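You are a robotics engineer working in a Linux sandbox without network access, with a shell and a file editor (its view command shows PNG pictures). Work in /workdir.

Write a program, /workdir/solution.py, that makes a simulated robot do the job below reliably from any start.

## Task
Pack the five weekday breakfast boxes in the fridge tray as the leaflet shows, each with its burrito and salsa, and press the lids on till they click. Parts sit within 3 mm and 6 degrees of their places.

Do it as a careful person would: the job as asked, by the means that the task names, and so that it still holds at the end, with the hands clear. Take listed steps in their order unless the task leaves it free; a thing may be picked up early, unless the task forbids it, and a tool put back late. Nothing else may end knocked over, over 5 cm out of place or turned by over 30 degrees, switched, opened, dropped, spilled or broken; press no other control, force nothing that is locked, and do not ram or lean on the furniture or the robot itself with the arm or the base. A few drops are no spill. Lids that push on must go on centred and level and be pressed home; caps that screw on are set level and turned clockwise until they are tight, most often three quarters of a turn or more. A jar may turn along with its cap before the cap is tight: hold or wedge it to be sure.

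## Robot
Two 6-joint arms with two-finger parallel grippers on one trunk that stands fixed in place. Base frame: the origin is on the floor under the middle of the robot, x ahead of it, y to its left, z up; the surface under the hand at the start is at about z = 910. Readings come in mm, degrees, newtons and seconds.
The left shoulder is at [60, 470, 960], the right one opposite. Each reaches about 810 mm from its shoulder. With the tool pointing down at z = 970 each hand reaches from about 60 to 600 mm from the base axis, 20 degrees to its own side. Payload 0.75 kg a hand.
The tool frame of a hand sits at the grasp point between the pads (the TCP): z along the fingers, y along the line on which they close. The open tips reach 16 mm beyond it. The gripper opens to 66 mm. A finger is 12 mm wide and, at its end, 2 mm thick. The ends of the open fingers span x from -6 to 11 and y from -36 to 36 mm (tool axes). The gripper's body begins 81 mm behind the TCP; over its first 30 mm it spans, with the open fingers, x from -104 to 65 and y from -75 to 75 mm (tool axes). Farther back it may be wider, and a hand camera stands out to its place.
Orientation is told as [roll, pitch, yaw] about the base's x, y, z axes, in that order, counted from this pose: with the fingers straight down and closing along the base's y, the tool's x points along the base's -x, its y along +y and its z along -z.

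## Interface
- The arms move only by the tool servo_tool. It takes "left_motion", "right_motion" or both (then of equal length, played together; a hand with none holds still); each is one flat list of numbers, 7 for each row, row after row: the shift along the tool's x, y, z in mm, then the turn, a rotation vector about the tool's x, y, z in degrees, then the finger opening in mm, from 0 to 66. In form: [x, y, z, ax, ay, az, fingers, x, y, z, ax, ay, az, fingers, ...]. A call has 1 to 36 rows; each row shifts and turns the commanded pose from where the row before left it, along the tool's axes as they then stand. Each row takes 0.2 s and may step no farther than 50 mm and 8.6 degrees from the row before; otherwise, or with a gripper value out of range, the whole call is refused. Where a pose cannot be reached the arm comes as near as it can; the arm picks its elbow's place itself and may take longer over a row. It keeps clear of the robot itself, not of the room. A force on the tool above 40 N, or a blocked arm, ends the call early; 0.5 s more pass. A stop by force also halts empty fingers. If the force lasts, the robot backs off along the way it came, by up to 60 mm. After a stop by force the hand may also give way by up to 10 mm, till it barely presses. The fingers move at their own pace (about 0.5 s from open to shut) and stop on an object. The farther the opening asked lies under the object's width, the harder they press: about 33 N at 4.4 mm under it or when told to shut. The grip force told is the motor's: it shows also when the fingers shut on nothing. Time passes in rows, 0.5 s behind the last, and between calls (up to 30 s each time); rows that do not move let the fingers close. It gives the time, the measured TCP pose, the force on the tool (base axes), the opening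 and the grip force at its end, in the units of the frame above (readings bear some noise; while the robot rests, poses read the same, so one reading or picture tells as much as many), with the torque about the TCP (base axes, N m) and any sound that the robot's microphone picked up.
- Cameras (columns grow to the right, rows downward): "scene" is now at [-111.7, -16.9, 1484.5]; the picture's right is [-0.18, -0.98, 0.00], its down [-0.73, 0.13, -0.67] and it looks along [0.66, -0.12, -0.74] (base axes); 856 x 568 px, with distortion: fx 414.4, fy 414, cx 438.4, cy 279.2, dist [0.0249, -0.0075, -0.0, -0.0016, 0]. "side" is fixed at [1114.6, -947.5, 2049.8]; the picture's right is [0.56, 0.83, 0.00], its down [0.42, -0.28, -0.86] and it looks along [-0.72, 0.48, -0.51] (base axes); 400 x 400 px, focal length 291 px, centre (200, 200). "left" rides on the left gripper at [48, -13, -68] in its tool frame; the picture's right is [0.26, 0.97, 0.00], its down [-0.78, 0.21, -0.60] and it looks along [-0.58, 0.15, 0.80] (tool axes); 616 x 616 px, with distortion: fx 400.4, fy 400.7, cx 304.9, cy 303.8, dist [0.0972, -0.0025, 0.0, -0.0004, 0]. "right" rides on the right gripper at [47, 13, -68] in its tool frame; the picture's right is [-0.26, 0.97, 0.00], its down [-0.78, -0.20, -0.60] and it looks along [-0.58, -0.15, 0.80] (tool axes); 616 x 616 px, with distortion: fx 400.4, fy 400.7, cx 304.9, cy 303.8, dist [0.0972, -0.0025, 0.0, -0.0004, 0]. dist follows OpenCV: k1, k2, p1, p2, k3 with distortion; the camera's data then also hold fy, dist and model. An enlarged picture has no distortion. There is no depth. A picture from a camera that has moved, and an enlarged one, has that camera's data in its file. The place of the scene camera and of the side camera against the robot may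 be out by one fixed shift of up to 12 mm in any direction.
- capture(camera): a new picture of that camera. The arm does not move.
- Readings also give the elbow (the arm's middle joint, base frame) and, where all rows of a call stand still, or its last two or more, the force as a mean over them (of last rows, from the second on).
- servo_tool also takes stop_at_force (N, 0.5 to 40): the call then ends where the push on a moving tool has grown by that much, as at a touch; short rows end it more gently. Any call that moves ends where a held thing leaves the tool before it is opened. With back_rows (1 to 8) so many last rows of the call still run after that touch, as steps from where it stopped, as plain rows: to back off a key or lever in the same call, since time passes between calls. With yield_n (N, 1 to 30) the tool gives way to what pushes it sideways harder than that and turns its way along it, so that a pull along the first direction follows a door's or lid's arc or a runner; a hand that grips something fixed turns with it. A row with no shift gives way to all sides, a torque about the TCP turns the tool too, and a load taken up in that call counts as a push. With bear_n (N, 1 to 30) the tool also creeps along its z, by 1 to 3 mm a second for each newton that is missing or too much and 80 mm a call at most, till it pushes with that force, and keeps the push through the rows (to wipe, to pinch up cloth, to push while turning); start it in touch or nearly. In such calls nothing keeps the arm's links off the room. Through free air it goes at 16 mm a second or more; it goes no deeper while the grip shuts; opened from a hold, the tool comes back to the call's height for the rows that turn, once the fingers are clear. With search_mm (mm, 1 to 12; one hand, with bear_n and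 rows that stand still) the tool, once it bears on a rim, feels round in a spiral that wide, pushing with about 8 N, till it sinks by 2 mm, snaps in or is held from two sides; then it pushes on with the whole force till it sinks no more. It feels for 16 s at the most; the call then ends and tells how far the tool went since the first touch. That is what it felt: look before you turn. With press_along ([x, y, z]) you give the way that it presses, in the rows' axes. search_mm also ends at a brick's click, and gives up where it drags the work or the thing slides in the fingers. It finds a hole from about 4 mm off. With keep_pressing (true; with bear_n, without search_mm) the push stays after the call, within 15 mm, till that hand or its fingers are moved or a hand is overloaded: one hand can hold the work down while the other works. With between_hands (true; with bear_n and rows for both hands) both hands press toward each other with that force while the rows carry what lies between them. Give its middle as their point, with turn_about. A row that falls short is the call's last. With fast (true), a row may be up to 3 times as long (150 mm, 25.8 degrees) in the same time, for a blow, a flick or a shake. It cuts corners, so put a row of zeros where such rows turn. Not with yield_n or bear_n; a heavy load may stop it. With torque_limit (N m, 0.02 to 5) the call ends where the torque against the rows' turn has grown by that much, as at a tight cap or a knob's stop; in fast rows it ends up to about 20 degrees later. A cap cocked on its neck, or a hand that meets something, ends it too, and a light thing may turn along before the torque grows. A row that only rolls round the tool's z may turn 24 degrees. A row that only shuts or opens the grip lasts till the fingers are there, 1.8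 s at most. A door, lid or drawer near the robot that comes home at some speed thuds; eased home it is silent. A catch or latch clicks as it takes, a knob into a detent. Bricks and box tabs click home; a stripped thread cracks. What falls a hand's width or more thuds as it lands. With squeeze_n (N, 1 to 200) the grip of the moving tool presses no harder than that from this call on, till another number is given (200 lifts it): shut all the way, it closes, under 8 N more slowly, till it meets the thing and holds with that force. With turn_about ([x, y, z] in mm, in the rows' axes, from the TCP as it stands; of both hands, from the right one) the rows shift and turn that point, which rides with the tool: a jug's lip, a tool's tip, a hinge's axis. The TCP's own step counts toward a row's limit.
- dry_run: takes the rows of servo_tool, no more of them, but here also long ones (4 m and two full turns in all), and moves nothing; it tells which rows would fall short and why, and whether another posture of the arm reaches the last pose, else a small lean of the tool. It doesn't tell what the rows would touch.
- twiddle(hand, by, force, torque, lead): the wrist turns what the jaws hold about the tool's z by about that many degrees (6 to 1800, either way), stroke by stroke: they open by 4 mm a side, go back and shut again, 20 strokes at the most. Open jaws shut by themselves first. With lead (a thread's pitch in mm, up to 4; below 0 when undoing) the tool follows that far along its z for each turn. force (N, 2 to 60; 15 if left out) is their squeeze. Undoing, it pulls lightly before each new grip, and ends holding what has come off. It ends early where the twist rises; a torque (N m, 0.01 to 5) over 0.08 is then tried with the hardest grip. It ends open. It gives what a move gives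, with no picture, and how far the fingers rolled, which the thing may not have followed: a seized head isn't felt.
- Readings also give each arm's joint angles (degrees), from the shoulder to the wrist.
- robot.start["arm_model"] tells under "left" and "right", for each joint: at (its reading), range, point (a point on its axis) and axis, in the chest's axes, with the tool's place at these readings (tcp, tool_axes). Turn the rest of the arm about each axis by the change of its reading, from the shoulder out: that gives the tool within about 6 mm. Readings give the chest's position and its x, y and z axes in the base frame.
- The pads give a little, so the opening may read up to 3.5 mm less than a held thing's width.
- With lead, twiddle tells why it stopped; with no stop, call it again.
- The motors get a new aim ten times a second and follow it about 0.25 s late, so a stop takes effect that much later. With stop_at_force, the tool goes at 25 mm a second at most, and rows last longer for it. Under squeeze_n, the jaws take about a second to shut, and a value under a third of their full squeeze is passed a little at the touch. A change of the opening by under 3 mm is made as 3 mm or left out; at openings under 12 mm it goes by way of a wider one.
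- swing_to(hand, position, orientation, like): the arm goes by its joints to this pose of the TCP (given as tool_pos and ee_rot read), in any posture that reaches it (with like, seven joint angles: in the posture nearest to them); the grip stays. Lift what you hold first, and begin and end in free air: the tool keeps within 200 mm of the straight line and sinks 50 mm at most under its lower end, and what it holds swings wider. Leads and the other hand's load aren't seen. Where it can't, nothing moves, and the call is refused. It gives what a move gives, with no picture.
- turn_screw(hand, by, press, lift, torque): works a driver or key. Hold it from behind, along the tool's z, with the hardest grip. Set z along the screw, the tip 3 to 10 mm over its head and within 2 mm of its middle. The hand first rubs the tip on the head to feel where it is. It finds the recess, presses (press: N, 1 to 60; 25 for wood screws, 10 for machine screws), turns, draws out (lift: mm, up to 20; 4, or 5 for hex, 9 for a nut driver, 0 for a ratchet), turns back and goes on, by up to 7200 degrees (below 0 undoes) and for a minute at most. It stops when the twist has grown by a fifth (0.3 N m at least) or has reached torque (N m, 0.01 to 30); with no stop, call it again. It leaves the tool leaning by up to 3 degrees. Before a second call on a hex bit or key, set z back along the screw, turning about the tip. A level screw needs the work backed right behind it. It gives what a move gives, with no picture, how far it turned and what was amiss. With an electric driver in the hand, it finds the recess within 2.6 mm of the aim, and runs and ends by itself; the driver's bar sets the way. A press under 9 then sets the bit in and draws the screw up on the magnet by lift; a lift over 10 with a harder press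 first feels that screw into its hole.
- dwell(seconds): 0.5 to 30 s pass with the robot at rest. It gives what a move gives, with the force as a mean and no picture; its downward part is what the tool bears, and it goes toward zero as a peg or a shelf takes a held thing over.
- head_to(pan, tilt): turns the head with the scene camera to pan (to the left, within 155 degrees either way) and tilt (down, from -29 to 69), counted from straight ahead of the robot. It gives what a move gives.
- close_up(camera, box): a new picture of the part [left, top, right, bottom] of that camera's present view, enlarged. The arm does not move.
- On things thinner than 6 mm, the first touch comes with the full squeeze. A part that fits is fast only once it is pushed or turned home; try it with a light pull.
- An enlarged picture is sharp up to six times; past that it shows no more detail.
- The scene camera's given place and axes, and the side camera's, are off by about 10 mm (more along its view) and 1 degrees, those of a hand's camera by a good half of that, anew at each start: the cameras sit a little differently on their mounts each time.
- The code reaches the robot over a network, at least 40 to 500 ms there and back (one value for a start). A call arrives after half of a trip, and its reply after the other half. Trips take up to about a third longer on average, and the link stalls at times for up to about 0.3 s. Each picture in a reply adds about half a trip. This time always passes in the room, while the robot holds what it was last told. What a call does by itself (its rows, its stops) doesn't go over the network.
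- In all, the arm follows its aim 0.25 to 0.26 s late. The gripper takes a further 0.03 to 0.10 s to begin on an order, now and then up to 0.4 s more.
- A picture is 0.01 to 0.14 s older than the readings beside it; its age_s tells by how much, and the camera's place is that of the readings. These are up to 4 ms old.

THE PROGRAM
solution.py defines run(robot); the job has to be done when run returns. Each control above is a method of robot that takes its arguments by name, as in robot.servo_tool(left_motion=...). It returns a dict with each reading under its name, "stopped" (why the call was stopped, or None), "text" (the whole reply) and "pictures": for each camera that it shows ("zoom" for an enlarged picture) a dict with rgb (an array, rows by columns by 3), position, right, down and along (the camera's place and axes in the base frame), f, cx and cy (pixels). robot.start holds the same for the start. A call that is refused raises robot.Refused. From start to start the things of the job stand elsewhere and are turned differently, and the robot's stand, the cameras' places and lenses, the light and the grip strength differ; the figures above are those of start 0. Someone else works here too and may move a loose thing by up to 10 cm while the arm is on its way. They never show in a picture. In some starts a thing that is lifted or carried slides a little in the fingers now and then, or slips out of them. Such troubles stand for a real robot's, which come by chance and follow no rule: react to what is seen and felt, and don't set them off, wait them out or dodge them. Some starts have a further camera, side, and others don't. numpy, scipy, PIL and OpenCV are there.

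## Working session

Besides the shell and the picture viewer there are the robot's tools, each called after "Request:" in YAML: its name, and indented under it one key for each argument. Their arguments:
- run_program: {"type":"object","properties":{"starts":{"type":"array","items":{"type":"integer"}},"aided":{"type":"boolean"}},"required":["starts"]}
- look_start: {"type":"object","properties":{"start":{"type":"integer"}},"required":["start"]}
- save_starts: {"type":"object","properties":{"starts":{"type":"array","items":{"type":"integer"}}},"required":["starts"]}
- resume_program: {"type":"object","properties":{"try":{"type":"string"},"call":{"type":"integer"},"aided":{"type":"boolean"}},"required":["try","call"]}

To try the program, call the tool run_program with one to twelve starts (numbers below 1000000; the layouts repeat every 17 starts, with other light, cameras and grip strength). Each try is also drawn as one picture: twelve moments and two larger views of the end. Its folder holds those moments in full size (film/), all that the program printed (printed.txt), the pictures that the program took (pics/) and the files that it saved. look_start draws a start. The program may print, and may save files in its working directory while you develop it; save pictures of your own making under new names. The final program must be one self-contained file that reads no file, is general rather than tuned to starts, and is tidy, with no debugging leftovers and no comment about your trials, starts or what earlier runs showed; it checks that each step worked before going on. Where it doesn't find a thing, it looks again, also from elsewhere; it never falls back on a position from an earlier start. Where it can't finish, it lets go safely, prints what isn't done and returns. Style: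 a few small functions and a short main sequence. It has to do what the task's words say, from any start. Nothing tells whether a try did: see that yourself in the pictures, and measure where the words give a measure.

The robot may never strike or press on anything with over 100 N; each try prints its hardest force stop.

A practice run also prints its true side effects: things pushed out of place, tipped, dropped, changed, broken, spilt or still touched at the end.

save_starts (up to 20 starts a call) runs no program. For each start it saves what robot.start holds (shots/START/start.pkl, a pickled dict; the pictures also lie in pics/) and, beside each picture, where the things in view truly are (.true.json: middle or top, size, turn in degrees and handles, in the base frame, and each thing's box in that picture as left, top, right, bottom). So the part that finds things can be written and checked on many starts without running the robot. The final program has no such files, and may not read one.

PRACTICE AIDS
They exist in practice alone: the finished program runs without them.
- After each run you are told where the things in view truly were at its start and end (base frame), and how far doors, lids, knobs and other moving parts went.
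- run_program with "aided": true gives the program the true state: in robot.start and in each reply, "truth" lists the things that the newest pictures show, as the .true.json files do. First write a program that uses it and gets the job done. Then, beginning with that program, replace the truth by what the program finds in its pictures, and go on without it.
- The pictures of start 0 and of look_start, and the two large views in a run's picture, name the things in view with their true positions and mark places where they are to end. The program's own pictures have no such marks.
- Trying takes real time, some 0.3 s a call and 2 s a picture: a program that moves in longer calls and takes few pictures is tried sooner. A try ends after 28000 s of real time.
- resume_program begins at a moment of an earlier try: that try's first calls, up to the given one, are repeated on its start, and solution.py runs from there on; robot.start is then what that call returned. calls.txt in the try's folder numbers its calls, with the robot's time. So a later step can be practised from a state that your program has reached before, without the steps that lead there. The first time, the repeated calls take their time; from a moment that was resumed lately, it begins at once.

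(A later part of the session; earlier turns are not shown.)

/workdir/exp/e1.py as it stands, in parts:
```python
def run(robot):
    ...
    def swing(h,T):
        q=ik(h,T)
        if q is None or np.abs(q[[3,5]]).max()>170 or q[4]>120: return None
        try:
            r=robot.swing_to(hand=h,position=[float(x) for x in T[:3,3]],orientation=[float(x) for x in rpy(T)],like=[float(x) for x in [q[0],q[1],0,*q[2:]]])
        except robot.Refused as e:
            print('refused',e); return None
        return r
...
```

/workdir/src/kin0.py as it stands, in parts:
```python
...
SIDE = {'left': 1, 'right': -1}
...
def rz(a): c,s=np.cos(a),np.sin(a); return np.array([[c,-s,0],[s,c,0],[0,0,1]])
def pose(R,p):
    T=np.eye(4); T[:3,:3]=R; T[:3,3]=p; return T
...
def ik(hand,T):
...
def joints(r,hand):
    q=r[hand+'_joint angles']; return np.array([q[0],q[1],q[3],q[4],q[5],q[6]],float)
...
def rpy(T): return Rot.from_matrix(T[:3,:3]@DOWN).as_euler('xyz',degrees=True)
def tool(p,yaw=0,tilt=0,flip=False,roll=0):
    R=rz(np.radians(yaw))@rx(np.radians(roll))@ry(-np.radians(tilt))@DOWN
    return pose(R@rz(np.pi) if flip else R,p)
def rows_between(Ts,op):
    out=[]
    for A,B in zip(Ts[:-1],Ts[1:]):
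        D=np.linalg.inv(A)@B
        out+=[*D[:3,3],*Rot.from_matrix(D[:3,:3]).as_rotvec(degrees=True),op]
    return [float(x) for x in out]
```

Request:
run_program:
  starts: [2,8,3]
  aided: true

```text
start 2: the program ran to its end; ended at 88 s after 100 calls; force stops 0; side effects: none; picture: runs/005_start2/film.png
truly, at the start (base frame, mm): fridge tray middle [548.0, -85.0, 918.0], turned -89.0 degrees; breakfast box middle [421.0, 309.0, 926.0], turned -174.0 degrees; red-taped burrito middle [354.0, 160.0, 931.0], turned -95.0 degrees; salsa cup middle [328.0, -209.0, 930.0], turned -80.0 degrees; breakfast box middle [632.0, 254.0, 926.0], turned 167.0 degrees; green-taped burrito middle [359.0, -137.0, 931.0], turned -79.0 degrees; salsa cup middle [399.0, -208.0, 930.0], turned -88.0 degrees; breakfast box middle [784.0, 241.0, 926.0], turned -58.0 degrees; red-taped burrito middle [367.0, 6.0, 931.0], turned -95.0 degrees; salsa cup middle [402.0, -342.0, 930.0], turned -81.0 degrees; breakfast box middle [317.0, 350.0, 926.0], turned -169.0 degrees; green-taped burrito middle [349.0, 74.0, 931.0], turned -97.0 degrees; salsa cup middle [310.0, -346.0, 930.0], turned -92.0 degrees; breakfast box middle [516.0, 279.0, 926.0], turned -177.0 degrees; red-taped burrito middle [346.0, -66.0, 931.0], turned -90.0 degrees; salsa cup middle [306.0, -277.0, 930.0], turned -168.0 degrees
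truly, at the end (base frame, mm): fridge tray middle [548.0, -85.0, 918.0], turned -89.0 degrees; breakfast box middle [421.0, 309.0, 926.0], turned -174.0 degrees; red-taped burrito middle [354.0, 160.0, 931.0], turned -95.0 degrees; salsa cup middle [328.0, -209.0, 930.0], turned -80.0 degrees; breakfast box middle [632.0, 254.0, 926.0], turned 167.0 degrees; green-taped burrito middle [359.0, -137.0, 931.0], turned -79.0 degrees; salsa cup middle [399.0, -208.0, 930.0], turned -88.0 degrees; breakfast box middle [784.0, 241.0, 926.0], turned -58.0 degrees; red-taped burrito middle [367.0, 6.0, 931.0], turned -95.0 degrees; salsa cup middle [402.0, -342.0, 930.0], turned -81.0 degrees; breakfast box middle [317.0, 350.0, 926.0], turned -169.0 degrees; green-taped burrito middle [349.0, 74.0, 931.0], turned -97.0 degrees; salsa cup middle [310.0, -346.0, 930.0], turned -92.0 degrees; breakfast box middle [516.0, 279.0, 926.0], turned -177.0 degrees; red-taped burrito middle [346.0, -66.0, 931.0], turned -90.0 degrees; salsa cup middle [306.0, -277.0, 930.0], turned -168.0 degrees
1 -0.34  0.55  0.51] [  1.4  -2.9 -24.9] 32.4 1.8 2.2
left True [ 0.    1.36  0.77  0.6  -0.15 -0.66] [ -0.   -3.3 -20.4] 33.8 2.4 2.0
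left True [ 0.16  1.88 -0.1   0.1   0.34  0.02] [  0.8  -3.4 -18.6] 35.2 2.4 1.9
left True [ 0.05  0.39  1.02  0.55 -0.31 -0.28] [ -2.1  -0.9 -11.5] 36.6 1.3 2.8
left True [ 0.17  1.72 -0.3  -0.1   0.71  0.14] [  1.5  -2.6 -14.8] 38.2 2.5 1.9
left True [-0.12  1.59  1.    0.33 -0.12 -0.19] [  2.2  -2.5 -21.1] 39.5 1.9 2.4
left True [-0.16  0.2   1.29 -0.09 -0.43  0.36] [  1.7   0.  -10.2] 41.4 2.0 1.7
right False [-0.02  1.09 -0.2  -0.4   0.38  0.16] [ 1.2 -0.7 -5.4] 46.2 4.3 2.0
right False [-0.27  0.04  0.92  0.57 -0.14 -0.39] [-1.6 -1.7 -6.4] 47.7 1.9 1.9
right False [-0.17  0.44  0.77  0.08 -0.21 -0.15] [ 1.2 -0.  -6.4] 49.8 2.9 4.2
right False [ 0.12  1.61 -0.27 -0.22  0.45  0.15] [  0.5   1.  -10.3] 51.9 3.2 2.2
right False [ 0.02  1.27 -0.2   0.04 -0.07  0.26] [ 1.4  2.6 -6.2] 53.3 1.9 1.6
right False [ 0.17  0.5   0.74  0.05 -0.04  0.01] [-2.  -0.6 -7.8] 55.1 2.6 3.0
right False [ 0.2   1.54 -0.34 -0.16  0.44  0.41] [ 1.5  2.1 -7.8] 56.7 1.7 2.1
right False [ 0.12  1.09 -0.24 -0.1   0.47  0.52] [ 0.5  1.4 -4.5] 58.1 1.3 1.5
right False [-0.07  0.02  1.19  0.17 -0.35 -0.14] [-1.6 -2.1 -6.9] 59.8 2.2 1.5
right False [-0.25  1.52 -0.21  0.47  0.42 -0.24] [  1.1   1.  -10.2] 61.2 1.4 3.7
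right False [ 0.27  1.16 -0.18 -0.51  0.08  0.44] [ 1.4  0.9 -5.4] 63.2 2.0 1.8
right False [-0.45  1.02  0.69  0.54  0.   -0.84] [-0.2 -0.8 -9.1] 64.7 1.8 1.7
right True [-0.18  0.24  0.94  0.43  0.41  0.22] [-2.1 -3.4 -9.9] 67.3 3.3 3.2
right True [ 0.04  1.32  0.06 -0.13  0.14 -0.03] [  2.1   1.4 -11. ] 68.7 1.9 2.2
right True [-0.04  0.32  0.96 -0.06 -0.19  0.05] [-0.9 -1.2 -9.4] 70.5 1.7 1.4
right True [-0.11  1.67  0.83 -0.13 -0.25  0.43] [  4.7   2.2 -19.4] 71.7 1.2 1.9
right True [ 0.07  1.65 -0.11  0.22  0.41  0.07] [  1.6   2.2 -14.3] 73.4 1.8 2.7
right True [-0.16 -0.02  1.56 -0.02 -0.71 -0.18] [ 0.7 -1.1 -8.8] 75.2 2.3 2.0
right True [ 0.13  1.48 -0.15 -0.25  0.36  0.35] [  3.5   2.1 -12.6] 77.0 2.3 1.4
right True [-0.01  0.37  0.96  0.37 -0.09 -0.33] [ -0.4   0.7 -10.1] 78.4 2.5 3.6
right True [ 0.05  0.28  1.03  0.57 -0.37  0.02] [-1.2  2.7 -9.2] 79.8 1.9 2.5
right True [ 0.1   1.24 -0.08 -0.49  0.21  0.23] [  2.    1.  -10.8] 81.4 2.2 1.6
right True [-0.15  0.15  1.24  0.56 -0.67 -0.18] [ 1.1  1.1 -7.9] 82.9 1.1 2.5
right True [ 0.23  1.48 -0.23 -0.26  0.52 -0.15] [  4.    2.6 -11.2] 84.6 2.1 3.2
total 230.37670159339905

start 8: the program ran to its end; ended at 81 s after 100 calls; force stops 0; side effects: none; picture: runs/005_start8/film.png
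truly, at the start (base frame, mm): fridge tray middle [551.0, 37.0, 918.0], turned -90.0 degrees; breakfast box middle [435.0, 405.0, 926.0], turned -178.0 degrees; red-taped burrito middle [374.0, 252.0, 931.0], turned -85.0 degrees; salsa cup middle [303.0, -113.0, 930.0], turned 179.0 degrees; breakfast box middle [622.0, 407.0, 926.0], turned 6.0 degrees; green-taped burrito middle [378.0, -32.0, 931.0], turned -94.0 degrees; salsa cup middle [385.0, -101.0, 930.0], turned -95.0 degrees; breakfast box middle [790.0, 382.0, 926.0], turned 29.0 degrees; red-taped burrito middle [356.0, 99.0, 931.0], turned -95.0 degrees; salsa cup middle [399.0, -172.0, 930.0], turned -106.0 degrees; breakfast box middle [345.0, 404.0, 926.0], turned 178.0 degrees; green-taped burrito middle [358.0, 174.0, 931.0], turned -75.0 degrees; salsa cup middle [313.0, -206.0, 930.0], turned -99.0 degrees; breakfast box middle [536.0, 424.0, 926.0], turned 179.0 degrees; red-taped burrito middle [362.0, 32.0, 931.0], turned -88.0 degrees; salsa cup middle [442.0, -243.0, 930.0], turned -65.0 degrees
truly, at the end (base frame, mm): fridge tray middle [551.0, 37.0, 918.0], turned -90.0 degrees; breakfast box middle [435.0, 405.0, 926.0], turned -178.0 degrees; red-taped burrito middle [374.0, 252.0, 931.0], turned -85.0 degrees; salsa cup middle [303.0, -113.0, 930.0], turned 179.0 degrees; breakfast box middle [622.0, 407.0, 926.0], turned 6.0 degrees; green-taped burrito middle [378.0, -32.0, 931.0], turned -94.0 degrees; salsa cup middle [385.0, -101.0, 930.0], turned -95.0 degrees; breakfast box middle [790.0, 382.0, 926.0], turned 29.0 degrees; red-taped burrito middle [356.0, 99.0, 931.0], turned -95.0 degrees; salsa cup middle [399.0, -172.0, 930.0], turned -106.0 degrees; breakfast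 box middle [345.0, 404.0, 926.0], turned 178.0 degrees; green-taped burrito middle [358.0, 174.0, 931.0], turned -75.0 degrees; salsa cup middle [313.0, -206.0, 930.0], turned -99.0 degrees; breakfast box middle [536.0, 424.0, 926.0], turned 179.0 degrees; red-taped burrito middle [362.0, 32.0, 931.0], turned -88.0 degrees; salsa cup middle [442.0, -243.0, 930.0], turned -65.0 degrees
0.16  0.34  0.53  0.85 -0.01 -0.67] [-1.1  0.1 -8.6] 31.4 2.4 1.6
left True [ 0.08  0.13  1.28 -0.26 -0.44  0.17] [-1.   1.  -9.3] 32.8 2.0 4.0
left True [0.05 1.96 0.15 0.07 0.13 0.01] [  1.3  -2.2 -19.8] 34.0 1.6 2.1
left True [ 0.15  1.7   0.06 -0.05  0.26  0.26] [  1.2  -2.  -18.2] 35.2 1.4 1.8
left True [-0.13  0.13  1.35  0.29 -0.7  -0.03] [ 0.7  0.4 -9.1] 37.0 3.2 1.8
left True [-0.11  0.49 -0.14 -0.48 -0.04  0.03] [ 2.3  1.8 -3.2] 38.2 1.8 2.9
left True [-0.13  1.76  0.    0.45  0.26 -0.14] [  2.7  -1.8 -17.2] 39.7 2.5 2.1
right False [ 0.1   0.5   0.55 -0.27  0.41  0.11] [-1.4 -0.9 -6.5] 43.9 2.4 3.0
right False [-0.15  1.38 -0.3   0.18  0.52 -0.47] [ 1.   1.2 -8.5] 45.6 2.9 1.8
right False [ 0.07  0.12  1.34 -0.06 -0.56  0.04] [-1.2 -2.2 -8.3] 47.2 2.2 1.5
right False [ 0.16  1.26 -0.11 -0.12 -0.07  0.21] [ 1.3  3.1 -6.4] 48.7 2.3 2.7
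right False [ 0.18  0.16  1.02 -0.33 -0.39 -0.09] [-1.2 -0.9 -6.9] 50.1 2.4 2.9
right False [ 0.11  1.98 -0.24 -0.43  0.57 -0.2 ] [  0.9   0.2 -15.6] 51.3 1.9 1.7
right False [-0.02  0.25  0.94 -0.09 -0.32 -0.37] [-0.9 -1.7 -7.8] 52.4 1.2 1.9
right False [0.18 1.87 0.59 0.17 0.   0.24] [ -1.3   2.6 -19.2] 53.5 1.2 1.9
right False [ 0.18  0.44  0.71  0.11 -0.05 -0.21] [-1.7 -0.3 -7.4] 54.7 1.2 2.1
right False [ 0.19  1.9  -0.18 -0.25  0.33  0.06] [  0.9   1.  -14.1] 56.3 2.0 2.0
right False [-0.12  1.6  -0.13  0.37 -0.15 -0.53] [  0.5   2.8 -10.8] 57.8 1.7 1.6
right False [ 0.04  1.47 -0.23 -0.13  0.5   0.11] [ 1.   1.3 -8.6] 59.1 1.7 2.0
right True [ 0.17  0.18  1.13  0.02 -0.24  0.32] [-0.6  1.5 -9.4] 62.4 3.9 2.7
right True [ 0.01  1.92  0.08  0.12  0.2  -0.31] [  1.6   2.4 -19.8] 64.0 1.8 1.7
right True [ 0.02  1.87  0.77  0.43  0.49 -0.6 ] [  2.    3.2 -25.7] 65.0 1.3 2.3
right True [ 0.07  0.01  1.38  0.4  -0.59 -0.09] [ -2.4   0.7 -10. ] 66.1 1.1 1.8
right True [ 0.28  1.67  0.04 -0.54  0.4   0.56] [  1.2   2.5 -15.5] 67.7 2.5 2.1
right True [-0.01  0.38  0.93 -0.26 -0.12  0.46] [-0.3 -1.7 -9.6] 68.9 1.1 1.3
right True [ 0.15  1.75  0.95 -0.63  0.16  0.31] [  2.5   1.9 -24.1] 70.0 1.3 1.8
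right True [-0.13  0.35  0.85  0.28 -0.15 -0.22] [ 0.9  1.3 -9. ] 71.8 2.6 1.9
right True [ 0.08  1.87 -0.2  -0.17  0.26 -0.  ] [  4.2   3.7 -16.6] 73.5 2.6 2.2
right True [-0.08  0.29  0.95  0.44 -0.28  0.14] [-0.4  1.  -8.8] 74.6 1.4 2.3
right True [-0.17  1.5   0.22  0.43 -0.52 -0.54] [  5.2   4.8 -13.8] 75.8 1.6 2.5
right True [-0.02  1.72 -0.07 -0.23  0.47  0.43] [  2.3   0.3 -17. ] 77.6 3.2 1.9
total 218.72726488113403

start 3: the program ran to its end; ended at 143 s after 100 calls; force stops 0; side effects: none; picture: runs/005_start3/film.png
truly, at the start (base frame, mm): fridge tray middle [546.0, -74.0, 918.0], turned -90.0 degrees; breakfast box middle [430.0, 292.0, 926.0], turned 178.0 degrees; red-taped burrito middle [354.0, 147.0, 931.0], turned -78.0 degrees; salsa cup middle [328.0, -203.0, 930.0], turned -169.0 degrees; breakfast box middle [632.0, 294.0, 926.0], turned 176.0 degrees; green-taped burrito middle [366.0, -133.0, 931.0], turned -83.0 degrees; salsa cup middle [400.0, -199.0, 930.0], turned -85.0 degrees; breakfast box middle [767.0, 273.0, 926.0], turned -55.0 degrees; red-taped burrito middle [367.0, -1.0, 931.0], turned -82.0 degrees; salsa cup middle [335.0, -290.0, 930.0], turned -112.0 degrees; breakfast box middle [340.0, 380.0, 926.0], turned 173.0 degrees; green-taped burrito middle [350.0, 72.0, 931.0], turned -88.0 degrees; salsa cup middle [308.0, -366.0, 930.0], turned 26.0 degrees; breakfast box middle [534.0, 302.0, 926.0], turned 169.0 degrees; red-taped burrito middle [362.0, -67.0, 931.0], turned -88.0 degrees; salsa cup middle [432.0, -341.0, 930.0], turned -94.0 degrees
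truly, at the end (base frame, mm): fridge tray middle [546.0, -74.0, 918.0], turned -90.0 degrees; breakfast box middle [430.0, 292.0, 926.0], turned 178.0 degrees; red-taped burrito middle [354.0, 147.0, 931.0], turned -78.0 degrees; salsa cup middle [328.0, -203.0, 930.0], turned -169.0 degrees; breakfast box middle [632.0, 294.0, 926.0], turned 176.0 degrees; green-taped burrito middle [366.0, -133.0, 931.0], turned -83.0 degrees; salsa cup middle [400.0, -199.0, 930.0], turned -85.0 degrees; breakfast box middle [767.0, 273.0, 926.0], turned -55.0 degrees; red-taped burrito middle [367.0, -1.0, 931.0], turned -82.0 degrees; salsa cup middle [335.0, -290.0, 930.0], turned -112.0 degrees; breakfast box middle [340.0, 380.0, 926.0], turned 173.0 degrees; green-taped burrito middle [350.0, 72.0, 931.0], turned -88.0 degrees; salsa cup middle [308.0, -366.0, 930.0], turned 26.0 degrees; breakfast box middle [534.0, 302.0, 926.0], turned 169.0 degrees; red-taped burrito middle [362.0, -67.0, 931.0], turned -88.0 degrees; salsa cup middle [432.0, -341.0, 930.0], turned -94.0 degrees
.35  0.38  0.48] [ -0.4   2.1 -11.7] 53.5 4.1 2.1
left True [ 0.13  2.23 -0.25  0.25  0.66 -0.13] [  1.   -3.3 -24.2] 56.2 2.3 2.4
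left True [-0.01  1.56  0.62  0.4  -0.13 -0.53] [  0.9  -2.8 -21. ] 58.7 3.5 2.8
left True [ 0.07  1.86 -0.07  0.06  0.36  0.17] [  1.5  -2.6 -18.8] 61.4 2.6 2.0
left True [ 0.04  0.34  0.86  0.68 -0.07 -0.54] [ -2.3  -0.2 -10.5] 63.9 4.3 2.5
left True [ 0.25  1.64 -0.34 -0.51  0.76  0.38] [  1.5  -2.7 -14.2] 66.5 2.4 2.3
left True [-0.11  1.35  1.01  0.36 -0.34 -0.15] [  2.   -2.4 -19.1] 68.9 2.6 2.3
right False [-0.43  1.   -0.1   0.13  0.48 -0.37] [ 1.6 -1.1 -5.1] 74.5 3.5 2.2
right False [ 0.14  0.07 -0.06 -0.42  0.3   0.34] [-1.  -0.9 -1. ] 77.0 2.2 2.0
right False [-0.02  0.17  0.75  0.28 -0.14 -0.34] [-1.6 -1.3 -5.9] 79.5 1.9 3.3
right False [-0.14  0.14  1.29  0.01 -0.47 -0.59] [ 1.4 -0.3 -6.5] 82.8 3.1 2.1
right False [ 0.15  1.63 -0.23 -0.24  0.54  0.4 ] [  0.3   0.8 -10.8] 86.2 4.1 4.0
right False [-0.3   1.12 -0.19  0.48 -0.18 -0.21] [ 1.6  2.2 -5.9] 88.6 1.9 2.6
right False [ 0.05  0.15  1.19  0.19 -0.45 -0.48] [-2.1 -1.  -7.6] 91.6 2.4 2.6
right False [ 0.05  1.55 -0.31 -0.05  0.41  0.16] [ 1.5  2.  -8.4] 94.3 2.6 2.4
right False [ 0.01  1.3  -0.35  0.06  0.63  0.34] [ 1.2  0.9 -5.1] 96.8 2.3 3.8
right False [-0.04  0.27  0.88  0.1  -0.11 -0.15] [-1.7 -1.9 -7. ] 99.5 2.8 2.7
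right False [-0.3   1.63 -0.25  0.46  0.56 -0.25] [  1.3   1.  -10.7] 102.0 3.4 4.0
right False [ 0.44  1.   -0.04 -0.66 -0.13  0.71] [ 1.2  0.5 -6. ] 105.2 3.3 1.7
right True [0.   0.4  0.6  0.29 0.56 0.46] [-2.  -1.8 -9.2] 108.7 3.5 4.0
right True [ 0.08  1.58 -0.4   0.04  0.89 -0.05] [  2.    1.4 -11. ] 111.2 2.3 2.2
right True [ 0.05  0.38  0.86 -0.24 -0.1  -0.03] [-0.9 -0.9 -9.2] 114.1 2.5 2.5
right True [-0.11  1.65  0.68 -0.04 -0.2   0.16] [  5.    2.7 -19.1] 116.4 2.4 2.1
right True [-0.02  1.68 -0.19  0.67  0.45 -0.17] [  1.4   2.6 -14.6] 119.2 2.4 2.1
right True [ 0.02  0.21  1.14 -0.35 -0.39 -0.12] [ 0.7 -1.1 -8.1] 122.1 2.5 3.0
right True [ 0.19  1.62 -0.08 -0.28  0.45  0.25] [  3.1   2.9 -14.4] 124.9 2.3 2.0
right True [ 0.09  0.04  1.44 -0.01 -0.41  0.  ] [-0.9  0.1 -9.6] 127.3 1.9 2.0
right True [ 0.09  0.06  1.34  0.34 -0.62  0.21] [-0.8  2.3 -8.7] 129.8 2.0 3.3
right True [ 0.02  1.82  0.13 -0.43  0.14  0.23] [  3.8   0.1 -17.6] 132.5 2.1 2.0
right True [-0.04  0.32  0.92  0.3  -0.25 -0.03] [ 0.6  1.3 -7.9] 135.2 2.1 2.0
right True [ 0.17  1.49 -0.22 -0.17  0.29 -0.46] [  4.7   2.9 -11.1] 138.2 1.9 2.7
total 280.9205377101898
```

```bash
ls /workdir/runs/*
```

```text
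/workdir/runs/003_start2:
pics

/workdir/runs/004_start2:
calls.txt
film
film.png
pics
printed.txt
solution.py

/workdir/runs/005_start2:
calls.txt
film
film.png
log.pkl
pics
printed.txt
solution.py
start.pkl

/workdir/runs/005_start3:
calls.txt
film
film.png
log.pkl
pics
printed.txt
solution.py
start.pkl

/workdir/runs/005_start8:
calls.txt
film
film.png
log.pkl
pics
printed.txt
solution.py
start.pkl
```

```bash
cd /workdir; python3 -c "
import cv2, numpy as np, pickle
L=pickle.load(open('runs/005_start2/log.pkl','rb'))
ims=[L[i]['pic']['rgb'][:,:,::-1] for i in (0,3,14,17,27,40)]
cv2.imwrite('v/a.png',np.vstack([np.hstack(ims[:3]),np.hstack(ims[3:])]))
"
```

```text
(no output)
```

View /workdir/v/a.png

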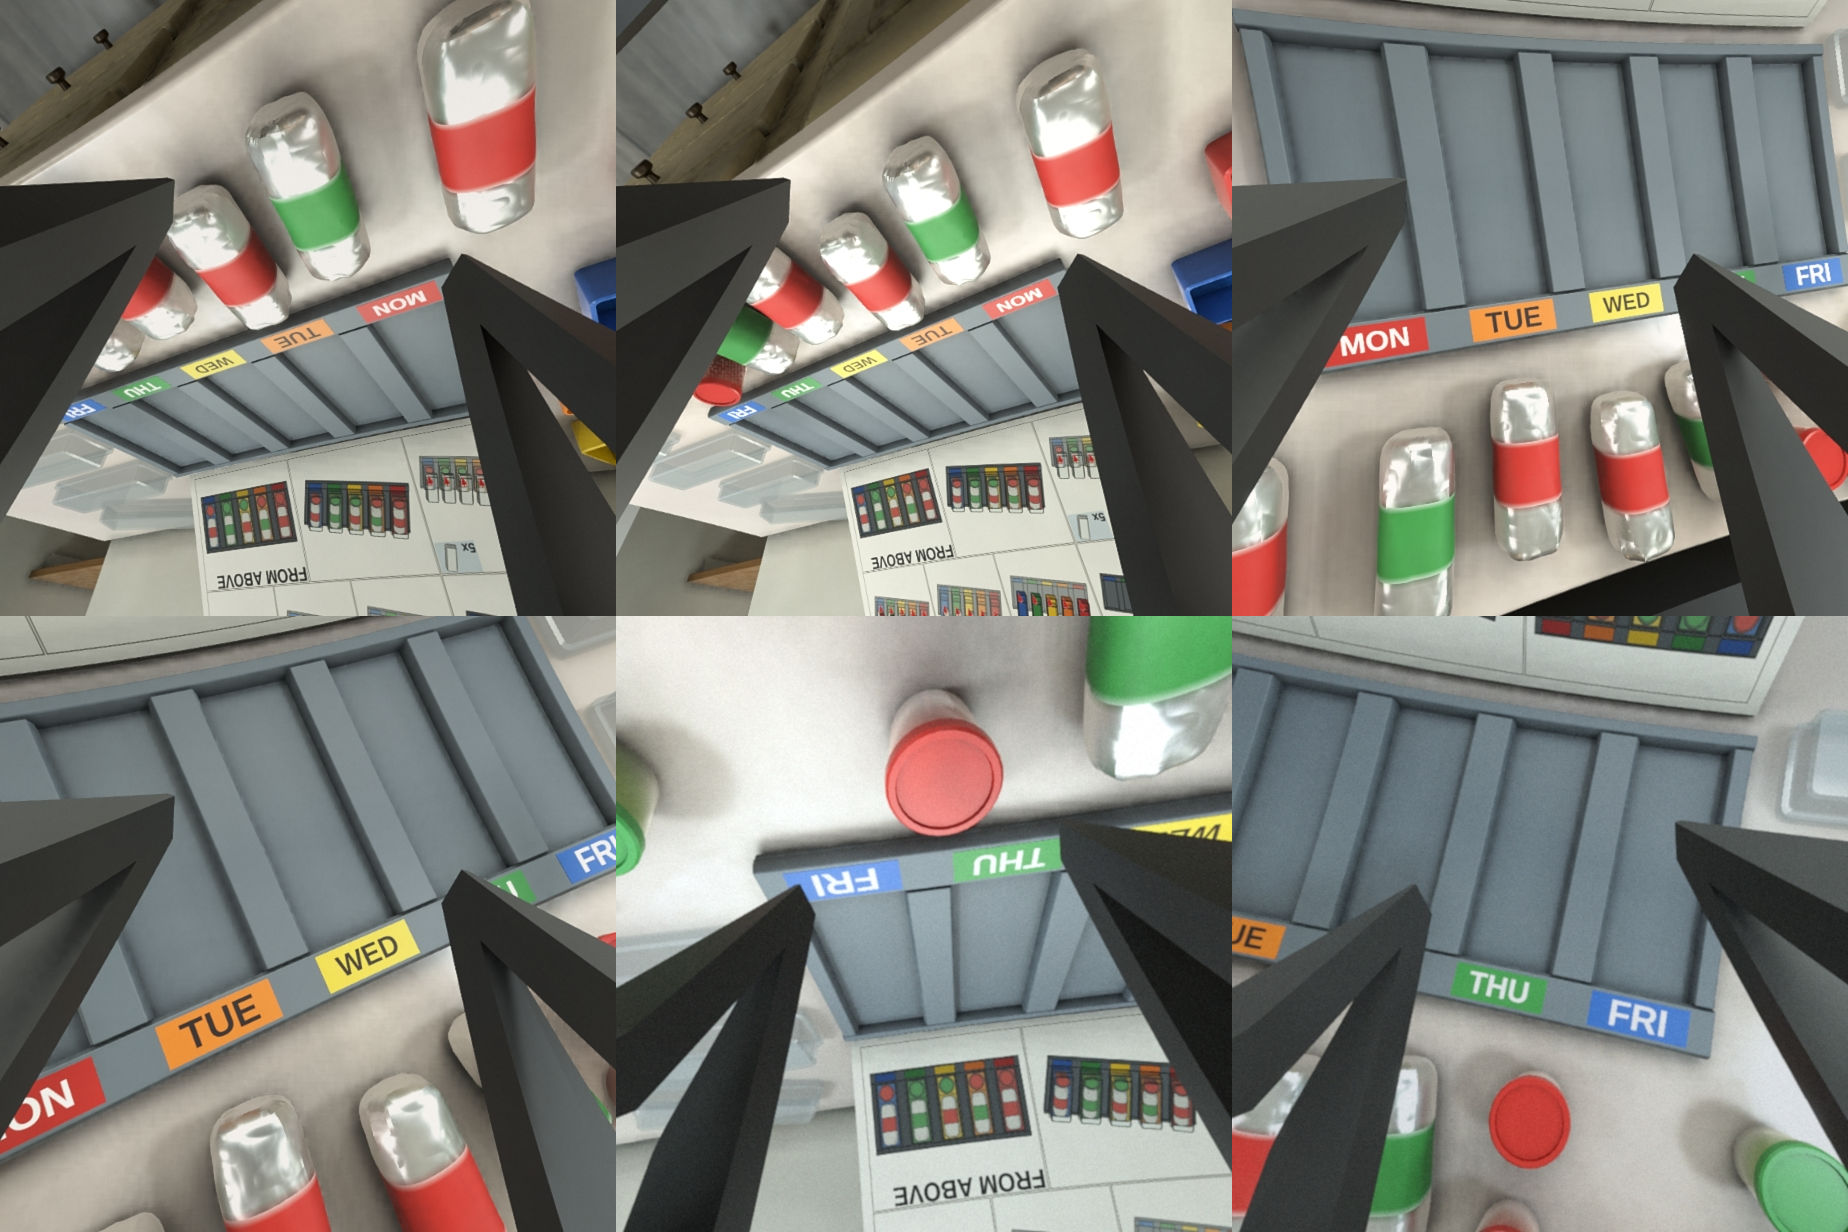

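```bash
cd /workdir; cat > src/util.py <<'EOF'
exec(open('/workdir/src/kin0.py').read())
import cv2, json, glob
np.set_printoptions(precision=2,suppress=True,linewidth=200)
def loadpic(path):
    p=json.load(open(path+'.json')); p={k:(np.array(v,float) if isinstance(v,list) else v) for k,v in p.items()}
    p['rgb']=cv2.imread(path+'.png')[:,:,::-1].copy(); return p
def campose(p):
    R=np.array([p['right'],p['down'],p['along']],float).T
    U,_,Vt=np.linalg.svd(R); return pose(U@Vt,p['position'])
def proj(p,T,X):
    c=(X-T[:3,3])@T[:3,:3]; x=c[...,0]/c[...,2]; y=c[...,1]/c[...,2]
    k=p.get('dist',np.zeros(5)); r2=x*x+y*y; d=1+k[0]*r2+k[1]*r2*r2+k[4]*r2**3
    xd=x*d+2*k[2]*x*y+k[3]*(r2+2*x*x); yd=y*d+k[2]*(r2+2*y*y)+2*k[3]*x*y
    return np.stack([p['f']*xd+p['cx'],p.get('fy',p['f'])*yd+p['cy']],-1)
def ortho(p,T,F,xr,yr,z,s):
    """rows: local x from high to low, cols: local y from high to low"""
    xs=np.arange(xr[1],xr[0],-1/s); ys=np.arange(yr[1],yr[0],-1/s)
    X=np.stack(np.broadcast_arrays(xs[:,None],ys[None,:],z),-1)@F[:3,:3].T+F[:3,3]
    uv=proj(p,T,X).astype(np.float32)
    return cv2.remap(p['rgb'],uv[...,0],uv[...,1],cv2.INTER_CUBIC)
def grid(im,xr,yr,s,step=10):
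    im=im.copy()
    for x in range(int(np.ceil(xr[0]/step))*step,int(xr[1]),step):
        r=int((xr[1]-x)*s); cv2.line(im,(0,r),(8,r),(255,0,255),1); cv2.putText(im,str(x),(10,r+4),0,0.35,(255,0,255),1)
    for y in range(int(np.ceil(yr[0]/step))*step,int(yr[1]),step):
        c=int((yr[1]-y)*s); cv2.line(im,(c,0),(c,8),(255,0,255),1); cv2.putText(im,str(y),(c-10,20),0,0.35,(255,0,255),1)
    return im
def save(name,im): cv2.imwrite('/workdir/v/'+name+'.png',np.ascontiguousarray(im[:,:,::-1]))
def tile(ims,n):
    h=max(i.shape[0] for i in ims); w=max(i.shape[1] for i in ims)
    ims=[cv2.copyMakeBorder(i,0,h-i.shape[0],0,w-i.shape[1],0) for i in ims]
    while len(ims)%n: ims.append(ims[0]*0)
    return np.vstack([np.hstack(ims[i:i+n]) for i in range(0,len(ims),n)])
EOF
python3 -c "
exec(open('src/util.py').read())
p=loadpic('runs/004_start2/pics/008_zoom'); T=campose(p)
F=pose(rz(np.radians(1)),[548,-85,910])
xr=(-130,130); yr=(-230,230)
im=ortho(p,T,F,xr,yr,15,3.5)
save('a',grid(im,xr,yr,3.5))
"
```

```text
(no output)
```

View /workdir/v/a.png

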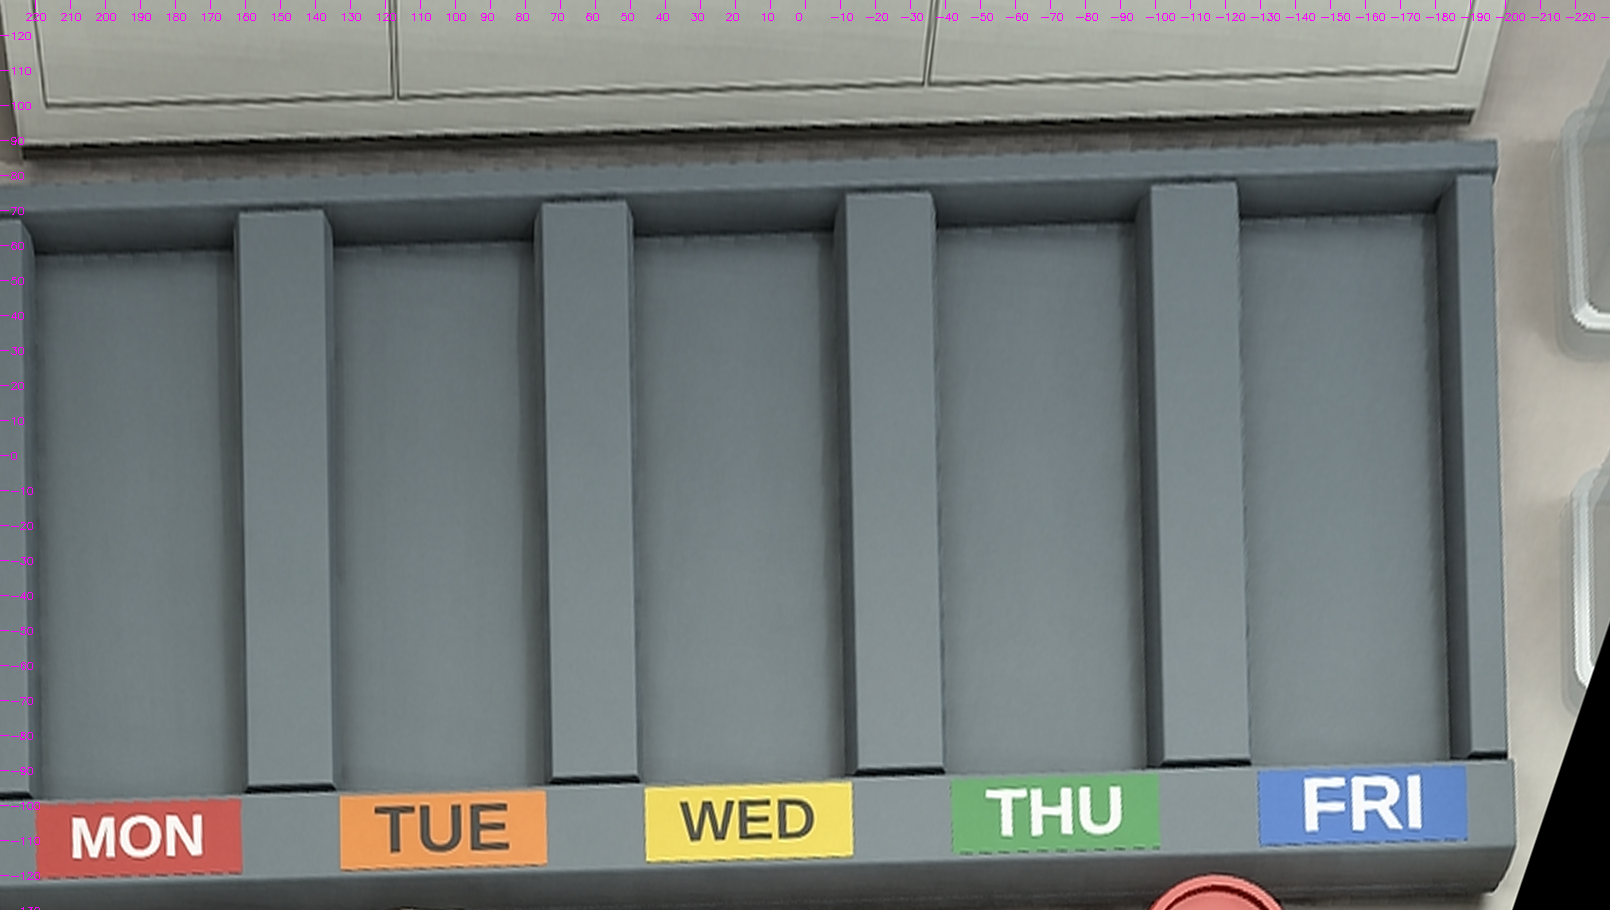

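```bash
cd /workdir; cat > src/exp0.py <<'EOF'
def swing(robot,h,T):
    q=ik(h,T)
    if q is None: print('no ik',T[:3,3]); return None
    try:
        return robot.swing_to(hand=h,position=[float(x) for x in T[:3,3]],orientation=[float(x) for x in rpy(T)],like=[float(x) for x in [q[0],q[1],0,*q[2:]]])
    except robot.Refused as e:
        print('refused',e); return None
def servo(robot,h,rows,**k): return robot.servo_tool(**{h+'_motion':[float(x) for x in rows]},**k)
def camtool(h,cam,yaw,tilt,flip=True):
    T=tool([0,0,0],yaw,tilt,flip); T[:3,3]=np.array(cam)-T[:3,:3]@[48,-13*SIDE[h],-68]; return T
EOF
cat > exp/e2.py <<'EOF'
def run(robot):
    log=[]; t0=time.time()
    def shot(tag,h,r,cam=None,box=None):
        cam=cam or h
        c=robot.close_up(camera=cam,box=box) if box else robot.capture(camera=cam)
        log.append(dict(tag=tag,hand=h,r=r,pic=c['pictures']['zoom' if box else cam],truth=c.get('truth')))
    for h in SIDE: swing(robot,h,tool([350,470*SIDE[h],1150]))
    # fingers
    for h,p in (('left',[380,600,1000]),('right',[450,-520,1040])):
        swing(robot,h,tool(p,0,0))
        for op in (66,56,44,30,15,0):
            r=servo(robot,h,[0,0,0,0,0,0,op]*3); shot('finger',h,r)
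            if op in (66,0): shot('fingerzoom',h,r,box=[130,60,500,430])
        servo(robot,h,[0,0,0,0,0,66*0,66]*3)
        swing(robot,h,tool([350,470*SIDE[h],1150]))
    # gripper shape
    h='right'; sc=robot.start['pictures']['scene']; p=np.array([300,0,1180.])
    v=p-sc['position']; v/=np.linalg.norm(v); z=np.cross([0,0,1],v); z/=np.linalg.norm(z)
    for a in (-90,0,90):
        R=np.array([v,np.cross(z,v),z]).T@rz(np.radians(a+180*0))
        r=swing(robot,h,pose(R,p))
        if r is None: continue
        c=p-70*z-sc['position']; u=sc['cx']+sc['f']*(c@sc['right'])/(c@sc['along']); w=sc['cy']+sc['f']*(c@sc['down'])/(c@sc['along'])
        shot('grip',h,r,'scene',[int(u-150),int(w-100),int(u+150),int(w+100)])
    swing(robot,h,tool([350,-470,1150]))
    # parts
    for h,cam,yaw,tilt in (('left',[317,350,1080],-30,36),('left',[317,350,1080],-30,15),('left',[421,309,1120],-30,36),('left',[354,160,1090],-40,36),('left',[420,160,1070],-40,0),
                   ('right',[402,-342,1060],20,36),('right',[450,-342,1060],20,5),('right',[340,-480,1100],-15,36),('right',[450,-480,1100],-15,36),('right',[520,-480,1100],-15,10),('right',[600,-480,1100],15,50),('right',[480,-240,1080],20,36),('right',[600,-240,1080],20,45)):
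        r=swing(robot,h,camtool(h,cam,yaw,tilt))
        if r is None: continue
        shot('part',h,r); shot('partzoom',h,r,box=[158,120,458,420])
    swing(robot,'left',tool([350,470,1150]))
    # fine steps
    h='right'; T=tool([480,-100,1020],0,30,True); swing(robot,h,T)
    steps=[]
    for ax in range(3):
        for d in [1]*4+[-2]*6+[4]*3+[-4]:
            d=d*(2 if ax==2 else 1)
            T2=T.copy(); T2[ax,3]+=d
            r=servo(robot,h,rows_between([T,T2],66)); T=T2
            steps.append((T,r))
    pickle.dump((log,steps),open('log.pkl','wb'))
    print('total',time.time()-t0)
EOF
cat src/kin0.py src/exp0.py exp/e2.py > solution.py
```

```text
(no output)
```

Request:
run_program:
  starts: [2]
  aided: true

```text
start 2: the program ran to its end; ended at 113 s after 122 calls; force stops 0; side effects: none; picture: runs/006_start2/film.png
truly, at the start (base frame, mm): fridge tray middle [548.0, -85.0, 918.0], turned -89.0 degrees; breakfast box middle [421.0, 309.0, 926.0], turned -174.0 degrees; red-taped burrito middle [354.0, 160.0, 931.0], turned -95.0 degrees; salsa cup middle [328.0, -209.0, 930.0], turned -80.0 degrees; breakfast box middle [632.0, 254.0, 926.0], turned 167.0 degrees; green-taped burrito middle [359.0, -137.0, 931.0], turned -79.0 degrees; salsa cup middle [399.0, -208.0, 930.0], turned -88.0 degrees; breakfast box middle [784.0, 241.0, 926.0], turned -58.0 degrees; red-taped burrito middle [367.0, 6.0, 931.0], turned -95.0 degrees; salsa cup middle [402.0, -342.0, 930.0], turned -81.0 degrees; breakfast box middle [317.0, 350.0, 926.0], turned -169.0 degrees; green-taped burrito middle [349.0, 74.0, 931.0], turned -97.0 degrees; salsa cup middle [310.0, -346.0, 930.0], turned -92.0 degrees; breakfast box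 middle [516.0, 279.0, 926.0], turned -177.0 degrees; red-taped burrito middle [346.0, -66.0, 931.0], turned -90.0 degrees; salsa cup middle [306.0, -277.0, 930.0], turned -168.0 degrees
truly, at the end (base frame, mm): fridge tray middle [548.0, -85.0, 918.0], turned -89.0 degrees; breakfast box middle [421.0, 309.0, 926.0], turned -174.0 degrees; red-taped burrito middle [384.0, 156.0, 931.0], turned -95.0 degrees; salsa cup middle [328.0, -209.0, 930.0], turned -80.0 degrees; breakfast box middle [632.0, 254.0, 926.0], turned 167.0 degrees; green-taped burrito middle [359.0, -137.0, 931.0], turned -79.0 degrees; salsa cup middle [399.0, -208.0, 930.0], turned -88.0 degrees; breakfast box middle [784.0, 241.0, 926.0], turned -58.0 degrees; red-taped burrito middle [367.0, 6.0, 931.0], turned -95.0 degrees; salsa cup middle [402.0, -342.0, 930.0], turned -81.0 degrees; breakfast box middle [317.0, 350.0, 926.0], turned -169.0 degrees; green-taped burrito middle [349.0, 74.0, 931.0], turned -97.0 degrees; salsa cup middle [310.0, -346.0, 930.0], turned -92.0 degrees; breakfast box middle [516.0, 279.0, 926.0], turned -177.0 degrees; red-taped burrito middle [346.0, -66.0, 931.0], turned -90.0 degrees; salsa cup middle [306.0, -277.0, 930.0], turned -168.0 degrees
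refused it found no way there; nothing moved
refused it found no way there; nothing moved
total 197.06765604019165
```

```bash
cd /workdir; python3 -c "
exec(open('src/util.py').read())
L,S=pickle.load(open('runs/006_start2/log.pkl','rb'))
print([(i,l['tag'],l['hand'][0]) for i,l in enumerate(L)])
save('a',tile([l['pic']['rgb'] for l in L if l['tag']=='grip'],2))
save('b',tile([l['pic']['rgb'] for l in L if l['tag']=='partzoom'][:12],4)[::1,::1])
save('c',tile([l['pic']['rgb'] for l in L[:8]],4))
T0,r0=S[0]
for T,r in S: print(T[:3,3]-[480,-100,1020], np.array(r['right_tool_pos'])-[480,-100,1020], joints(r,'right')-ik('right',T), r['right_ft_force'])
"
```

```text
[(0, 'finger', 'l'), (1, 'fingerzoom', 'l'), (2, 'finger', 'l'), (3, 'finger', 'l'), (4, 'finger', 'l'), (5, 'finger', 'l'), (6, 'finger', 'l'), (7, 'fingerzoom', 'l'), (8, 'finger', 'r'), (9, 'fingerzoom', 'r'), (10, 'finger', 'r'), (11, 'finger', 'r'), (12, 'finger', 'r'), (13, 'finger', 'r'), (14, 'finger', 'r'), (15, 'fingerzoom', 'r'), (16, 'grip', 'r'), (17, 'grip', 'r'), (18, 'grip', 'r'), (19, 'part', 'l'), (20, 'partzoom', 'l'), (21, 'part', 'l'), (22, 'partzoom', 'l'), (23, 'part', 'l'), (24, 'partzoom', 'l'), (25, 'part', 'l'), (26, 'partzoom', 'l'), (27, 'part', 'r'), (28, 'partzoom', 'r'), (29, 'part', 'r'), (30, 'partzoom', 'r'), (31, 'part', 'r'), (32, 'partzoom', 'r'), (33, 'part', 'r'), (34, 'partzoom', 'r'), (35, 'part', 'r'), (36, 'partzoom', 'r'), (37, 'part', 'r'), (38, 'partzoom', 'r'), (39, 'part', 'r'), (40, 'partzoom', 'r')]
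[1. 0. 0.] [-2.3  0.4 -9.9] [ 0.16  0.41  0.88  0.25 -0.17 -0.22] [-6.0, -6.0, -1.6]
[2. 0. 0.] [-0.8 -0.1 -9.5] [ 0.15  0.46  0.83  0.2  -0.23 -0.1 ] [-5.8, -7.4, -2.5]
[3. 0. 0.] [-0.1  0.4 -9.7] [ 0.23  0.51  0.89  0.16 -0.18  0.03] [-6.0, -6.6, -2.9]
[4. 0. 0.] [ 1.7  0.7 -9.6] [ 0.22  0.65  0.54  0.12 -0.04 -0.04] [-5.6, -5.6, -2.4]
[2. 0. 0.] [ 1.9  0.5 -9.6] [-0.05  0.96  0.03  0.2   0.07 -0.3 ] [1.4, 1.9, 3.3]
[0. 0. 0.] [  1.6  -0.1 -10.8] [-0.23  1.27 -0.27  0.29  0.18 -0.35] [2.6, 3.5, 2.0]
[-2.  0.  0.] [ -1.5   0.7 -13.8] [-0.11  1.57 -0.27  0.27  0.28 -0.31] [4.5, 3.7, 1.7]
[-4.  0.  0.] [ -3.1   0.5 -16.9] [-0.09  1.87 -0.26  0.26  0.28 -0.36] [5.2, 7.4, 2.6]
[-6.  0.  0.] [ -4.8   0.2 -19.9] [-0.17  2.17 -0.14  0.24  0.18 -0.32] [7.5, 7.9, 1.1]
[-8.  0.  0.] [ -7.6   0.1 -20.5] [-0.05  2.07  0.08  0.23  0.17 -0.28] [7.3, 8.5, 1.2]
[-4.  0.  0.] [ -6.7   0.5 -18.9] [ 0.21  1.47  0.84  0.06 -0.02 -0.06] [-2.2, -2.2, -2.9]
[0. 0. 0.] [ -2.5  -0.2 -12.9] [ 0.17  0.87  0.83 -0.11 -0.12 -0.05] [-3.3, -4.6, -2.2]
[4. 0. 0.] [ 0.9 -0.2 -8.8] [ 0.22  0.35  0.94 -0.08 -0.14  0.06] [-5.7, -7.1, -3.5]
[0. 0. 0.] [ 0.7  0.  -9. ] [-0.13  0.97 -0.07  0.09  0.08 -0.25] [2.9, 2.8, 2.0]
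[0. 1. 0.] [ 0.5  0.1 -9.1] [-0.11  0.79  0.22  0.1  -0.05 -0.28] [-2.8, -2.4, -0.1]
[0. 2. 0.] [ 0.2  0.2 -9.2] [-0.18  0.61  0.51  0.1  -0.09 -0.3 ] [-2.9, -3.1, -1.0]
[0. 3. 0.] [-0.6  0.9 -9.1] [-0.16  0.53  0.7   0.11 -0.12 -0.33] [-5.1, -5.4, -2.7]
[0. 4. 0.] [-0.6  1.1 -8.7] [-0.24  0.35  0.9   0.12 -0.16 -0.35] [-5.4, -6.3, -3.1]
[0. 2. 0.] [-0.5  1.2 -8.6] [-0.08  0.71  0.31  0.1   0.11 -0.3 ] [0.4, -0.1, 1.2]
[0. 0. 0.] [-0.7  1.  -9.5] [ 0.07  1.07 -0.17  0.09  0.28 -0.25] [2.9, 3.5, 2.3]
[ 0. -2.  0.] [ -1.2   0.1 -13.5] [ 0.22  1.42 -0.04  0.07  0.25 -0.2 ] [3.8, 5.6, 2.3]
[ 0. -4.  0.] [ -0.3  -2.5 -15.8] [ 0.08  1.77 -0.21  0.06  0.31 -0.14] [5.8, 6.3, 1.6]
[ 0. -6.  0.] [ -0.4  -4.  -19. ] [ 0.13  2.11 -0.17  0.04  0.27 -0.08] [5.7, 6.8, 1.1]
[ 0. -8.  0.] [  0.2  -6.2 -20.3] [ 0.09  2.16 -0.12  0.02  0.12 -0.02] [6.1, 8.4, 1.1]
[ 0. -4.  0.] [  0.   -6.5 -20.2] [-0.22  1.47  0.99  0.06 -0.29 -0.24] [-0.8, -0.8, -3.5]
[0. 0. 0.] [ -1.   -1.6 -12.8] [-0.03  0.77  0.93  0.09 -0.22 -0.25] [-5.0, -5.3, -2.6]
[0. 4. 0.] [-1.2  1.8 -9.3] [-0.14  0.35  1.    0.12 -0.26 -0.25] [-5.1, -6.0, -2.5]
[0. 0. 0.] [-1.1  2.  -9.7] [ 0.17  1.07 -0.17  0.09  0.18 -0.15] [3.4, 2.8, 1.9]
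[0. 0. 2.] [ -1.1   1.2 -10.4] [ 0.17  1.08  0.29  0.03 -0.16  0.01] [1.1, 2.2, 0.3]
[0. 0. 4.] [ -1.4   0.7 -10.6] [ 0.17  1.09  0.67 -0.02 -0.31 -0.03] [-2.0, -3.1, -2.2]
[0. 0. 6.] [ -1.6   0.2 -10.1] [ 0.17  1.09  0.94 -0.08 -0.36  0.03] [-3.4, -3.6, -3.0]
[0. 0. 8.] [-2.  -0.2 -8.4] [ 0.17  1.09  1.02 -0.03 -0.31 -0.01] [-2.9, -3.6, -2.9]
[0. 0. 4.] [-1.7  0.2 -8.1] [ 0.17  1.09  0.27  0.08  0.29 -0.33] [0.7, 0.7, 0.0]
[0. 0. 0.] [-1.2  1.5 -9.4] [ 0.07  1.07 -0.17  0.19  0.28 -0.35] [2.8, 3.9, 3.1]
[ 0.  0. -4.] [ -1.2   1.1 -14.7] [ 0.07  1.04  0.11  0.2   0.16 -0.28] [2.8, 4.0, 1.8]
[ 0.  0. -8.] [ -1.2   1.2 -17.7] [ 0.07  1.   -0.09  0.22  0.24 -0.2 ] [3.5, 3.0, 2.4]
[  0.   0. -12.] [ -1.3   0.9 -20.9] [ 0.07  0.95 -0.07  0.24  0.31 -0.22] [2.3, 2.6, 2.2]
[  0.   0. -16.] [ -1.2   1.4 -23.7] [ 0.07  0.88 -0.13  0.27  0.17 -0.24] [2.3, 2.4, 1.9]
[ 0.  0. -8.] [ -2.1  -0.7 -24.3] [ 0.07  1.    1.11  0.02 -0.36  0.1 ] [-2.8, -4.7, -2.6]
[0. 0. 0.] [ -1.9  -0.7 -17.8] [ 0.07  1.07  1.33 -0.11 -0.52  0.15] [-2.2, -3.4, -3.6]
[0. 0. 8.] [-2.1 -0.6 -9.6] [ 0.07  1.09  1.22 -0.03 -0.41  0.09] [-2.8, -2.3, -2.6]
[0. 0. 0.] [ -1.    1.  -10.9] [ 0.07  1.07  0.03  0.19  0.18 -0.25] [3.0, 4.7, 2.4]
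```

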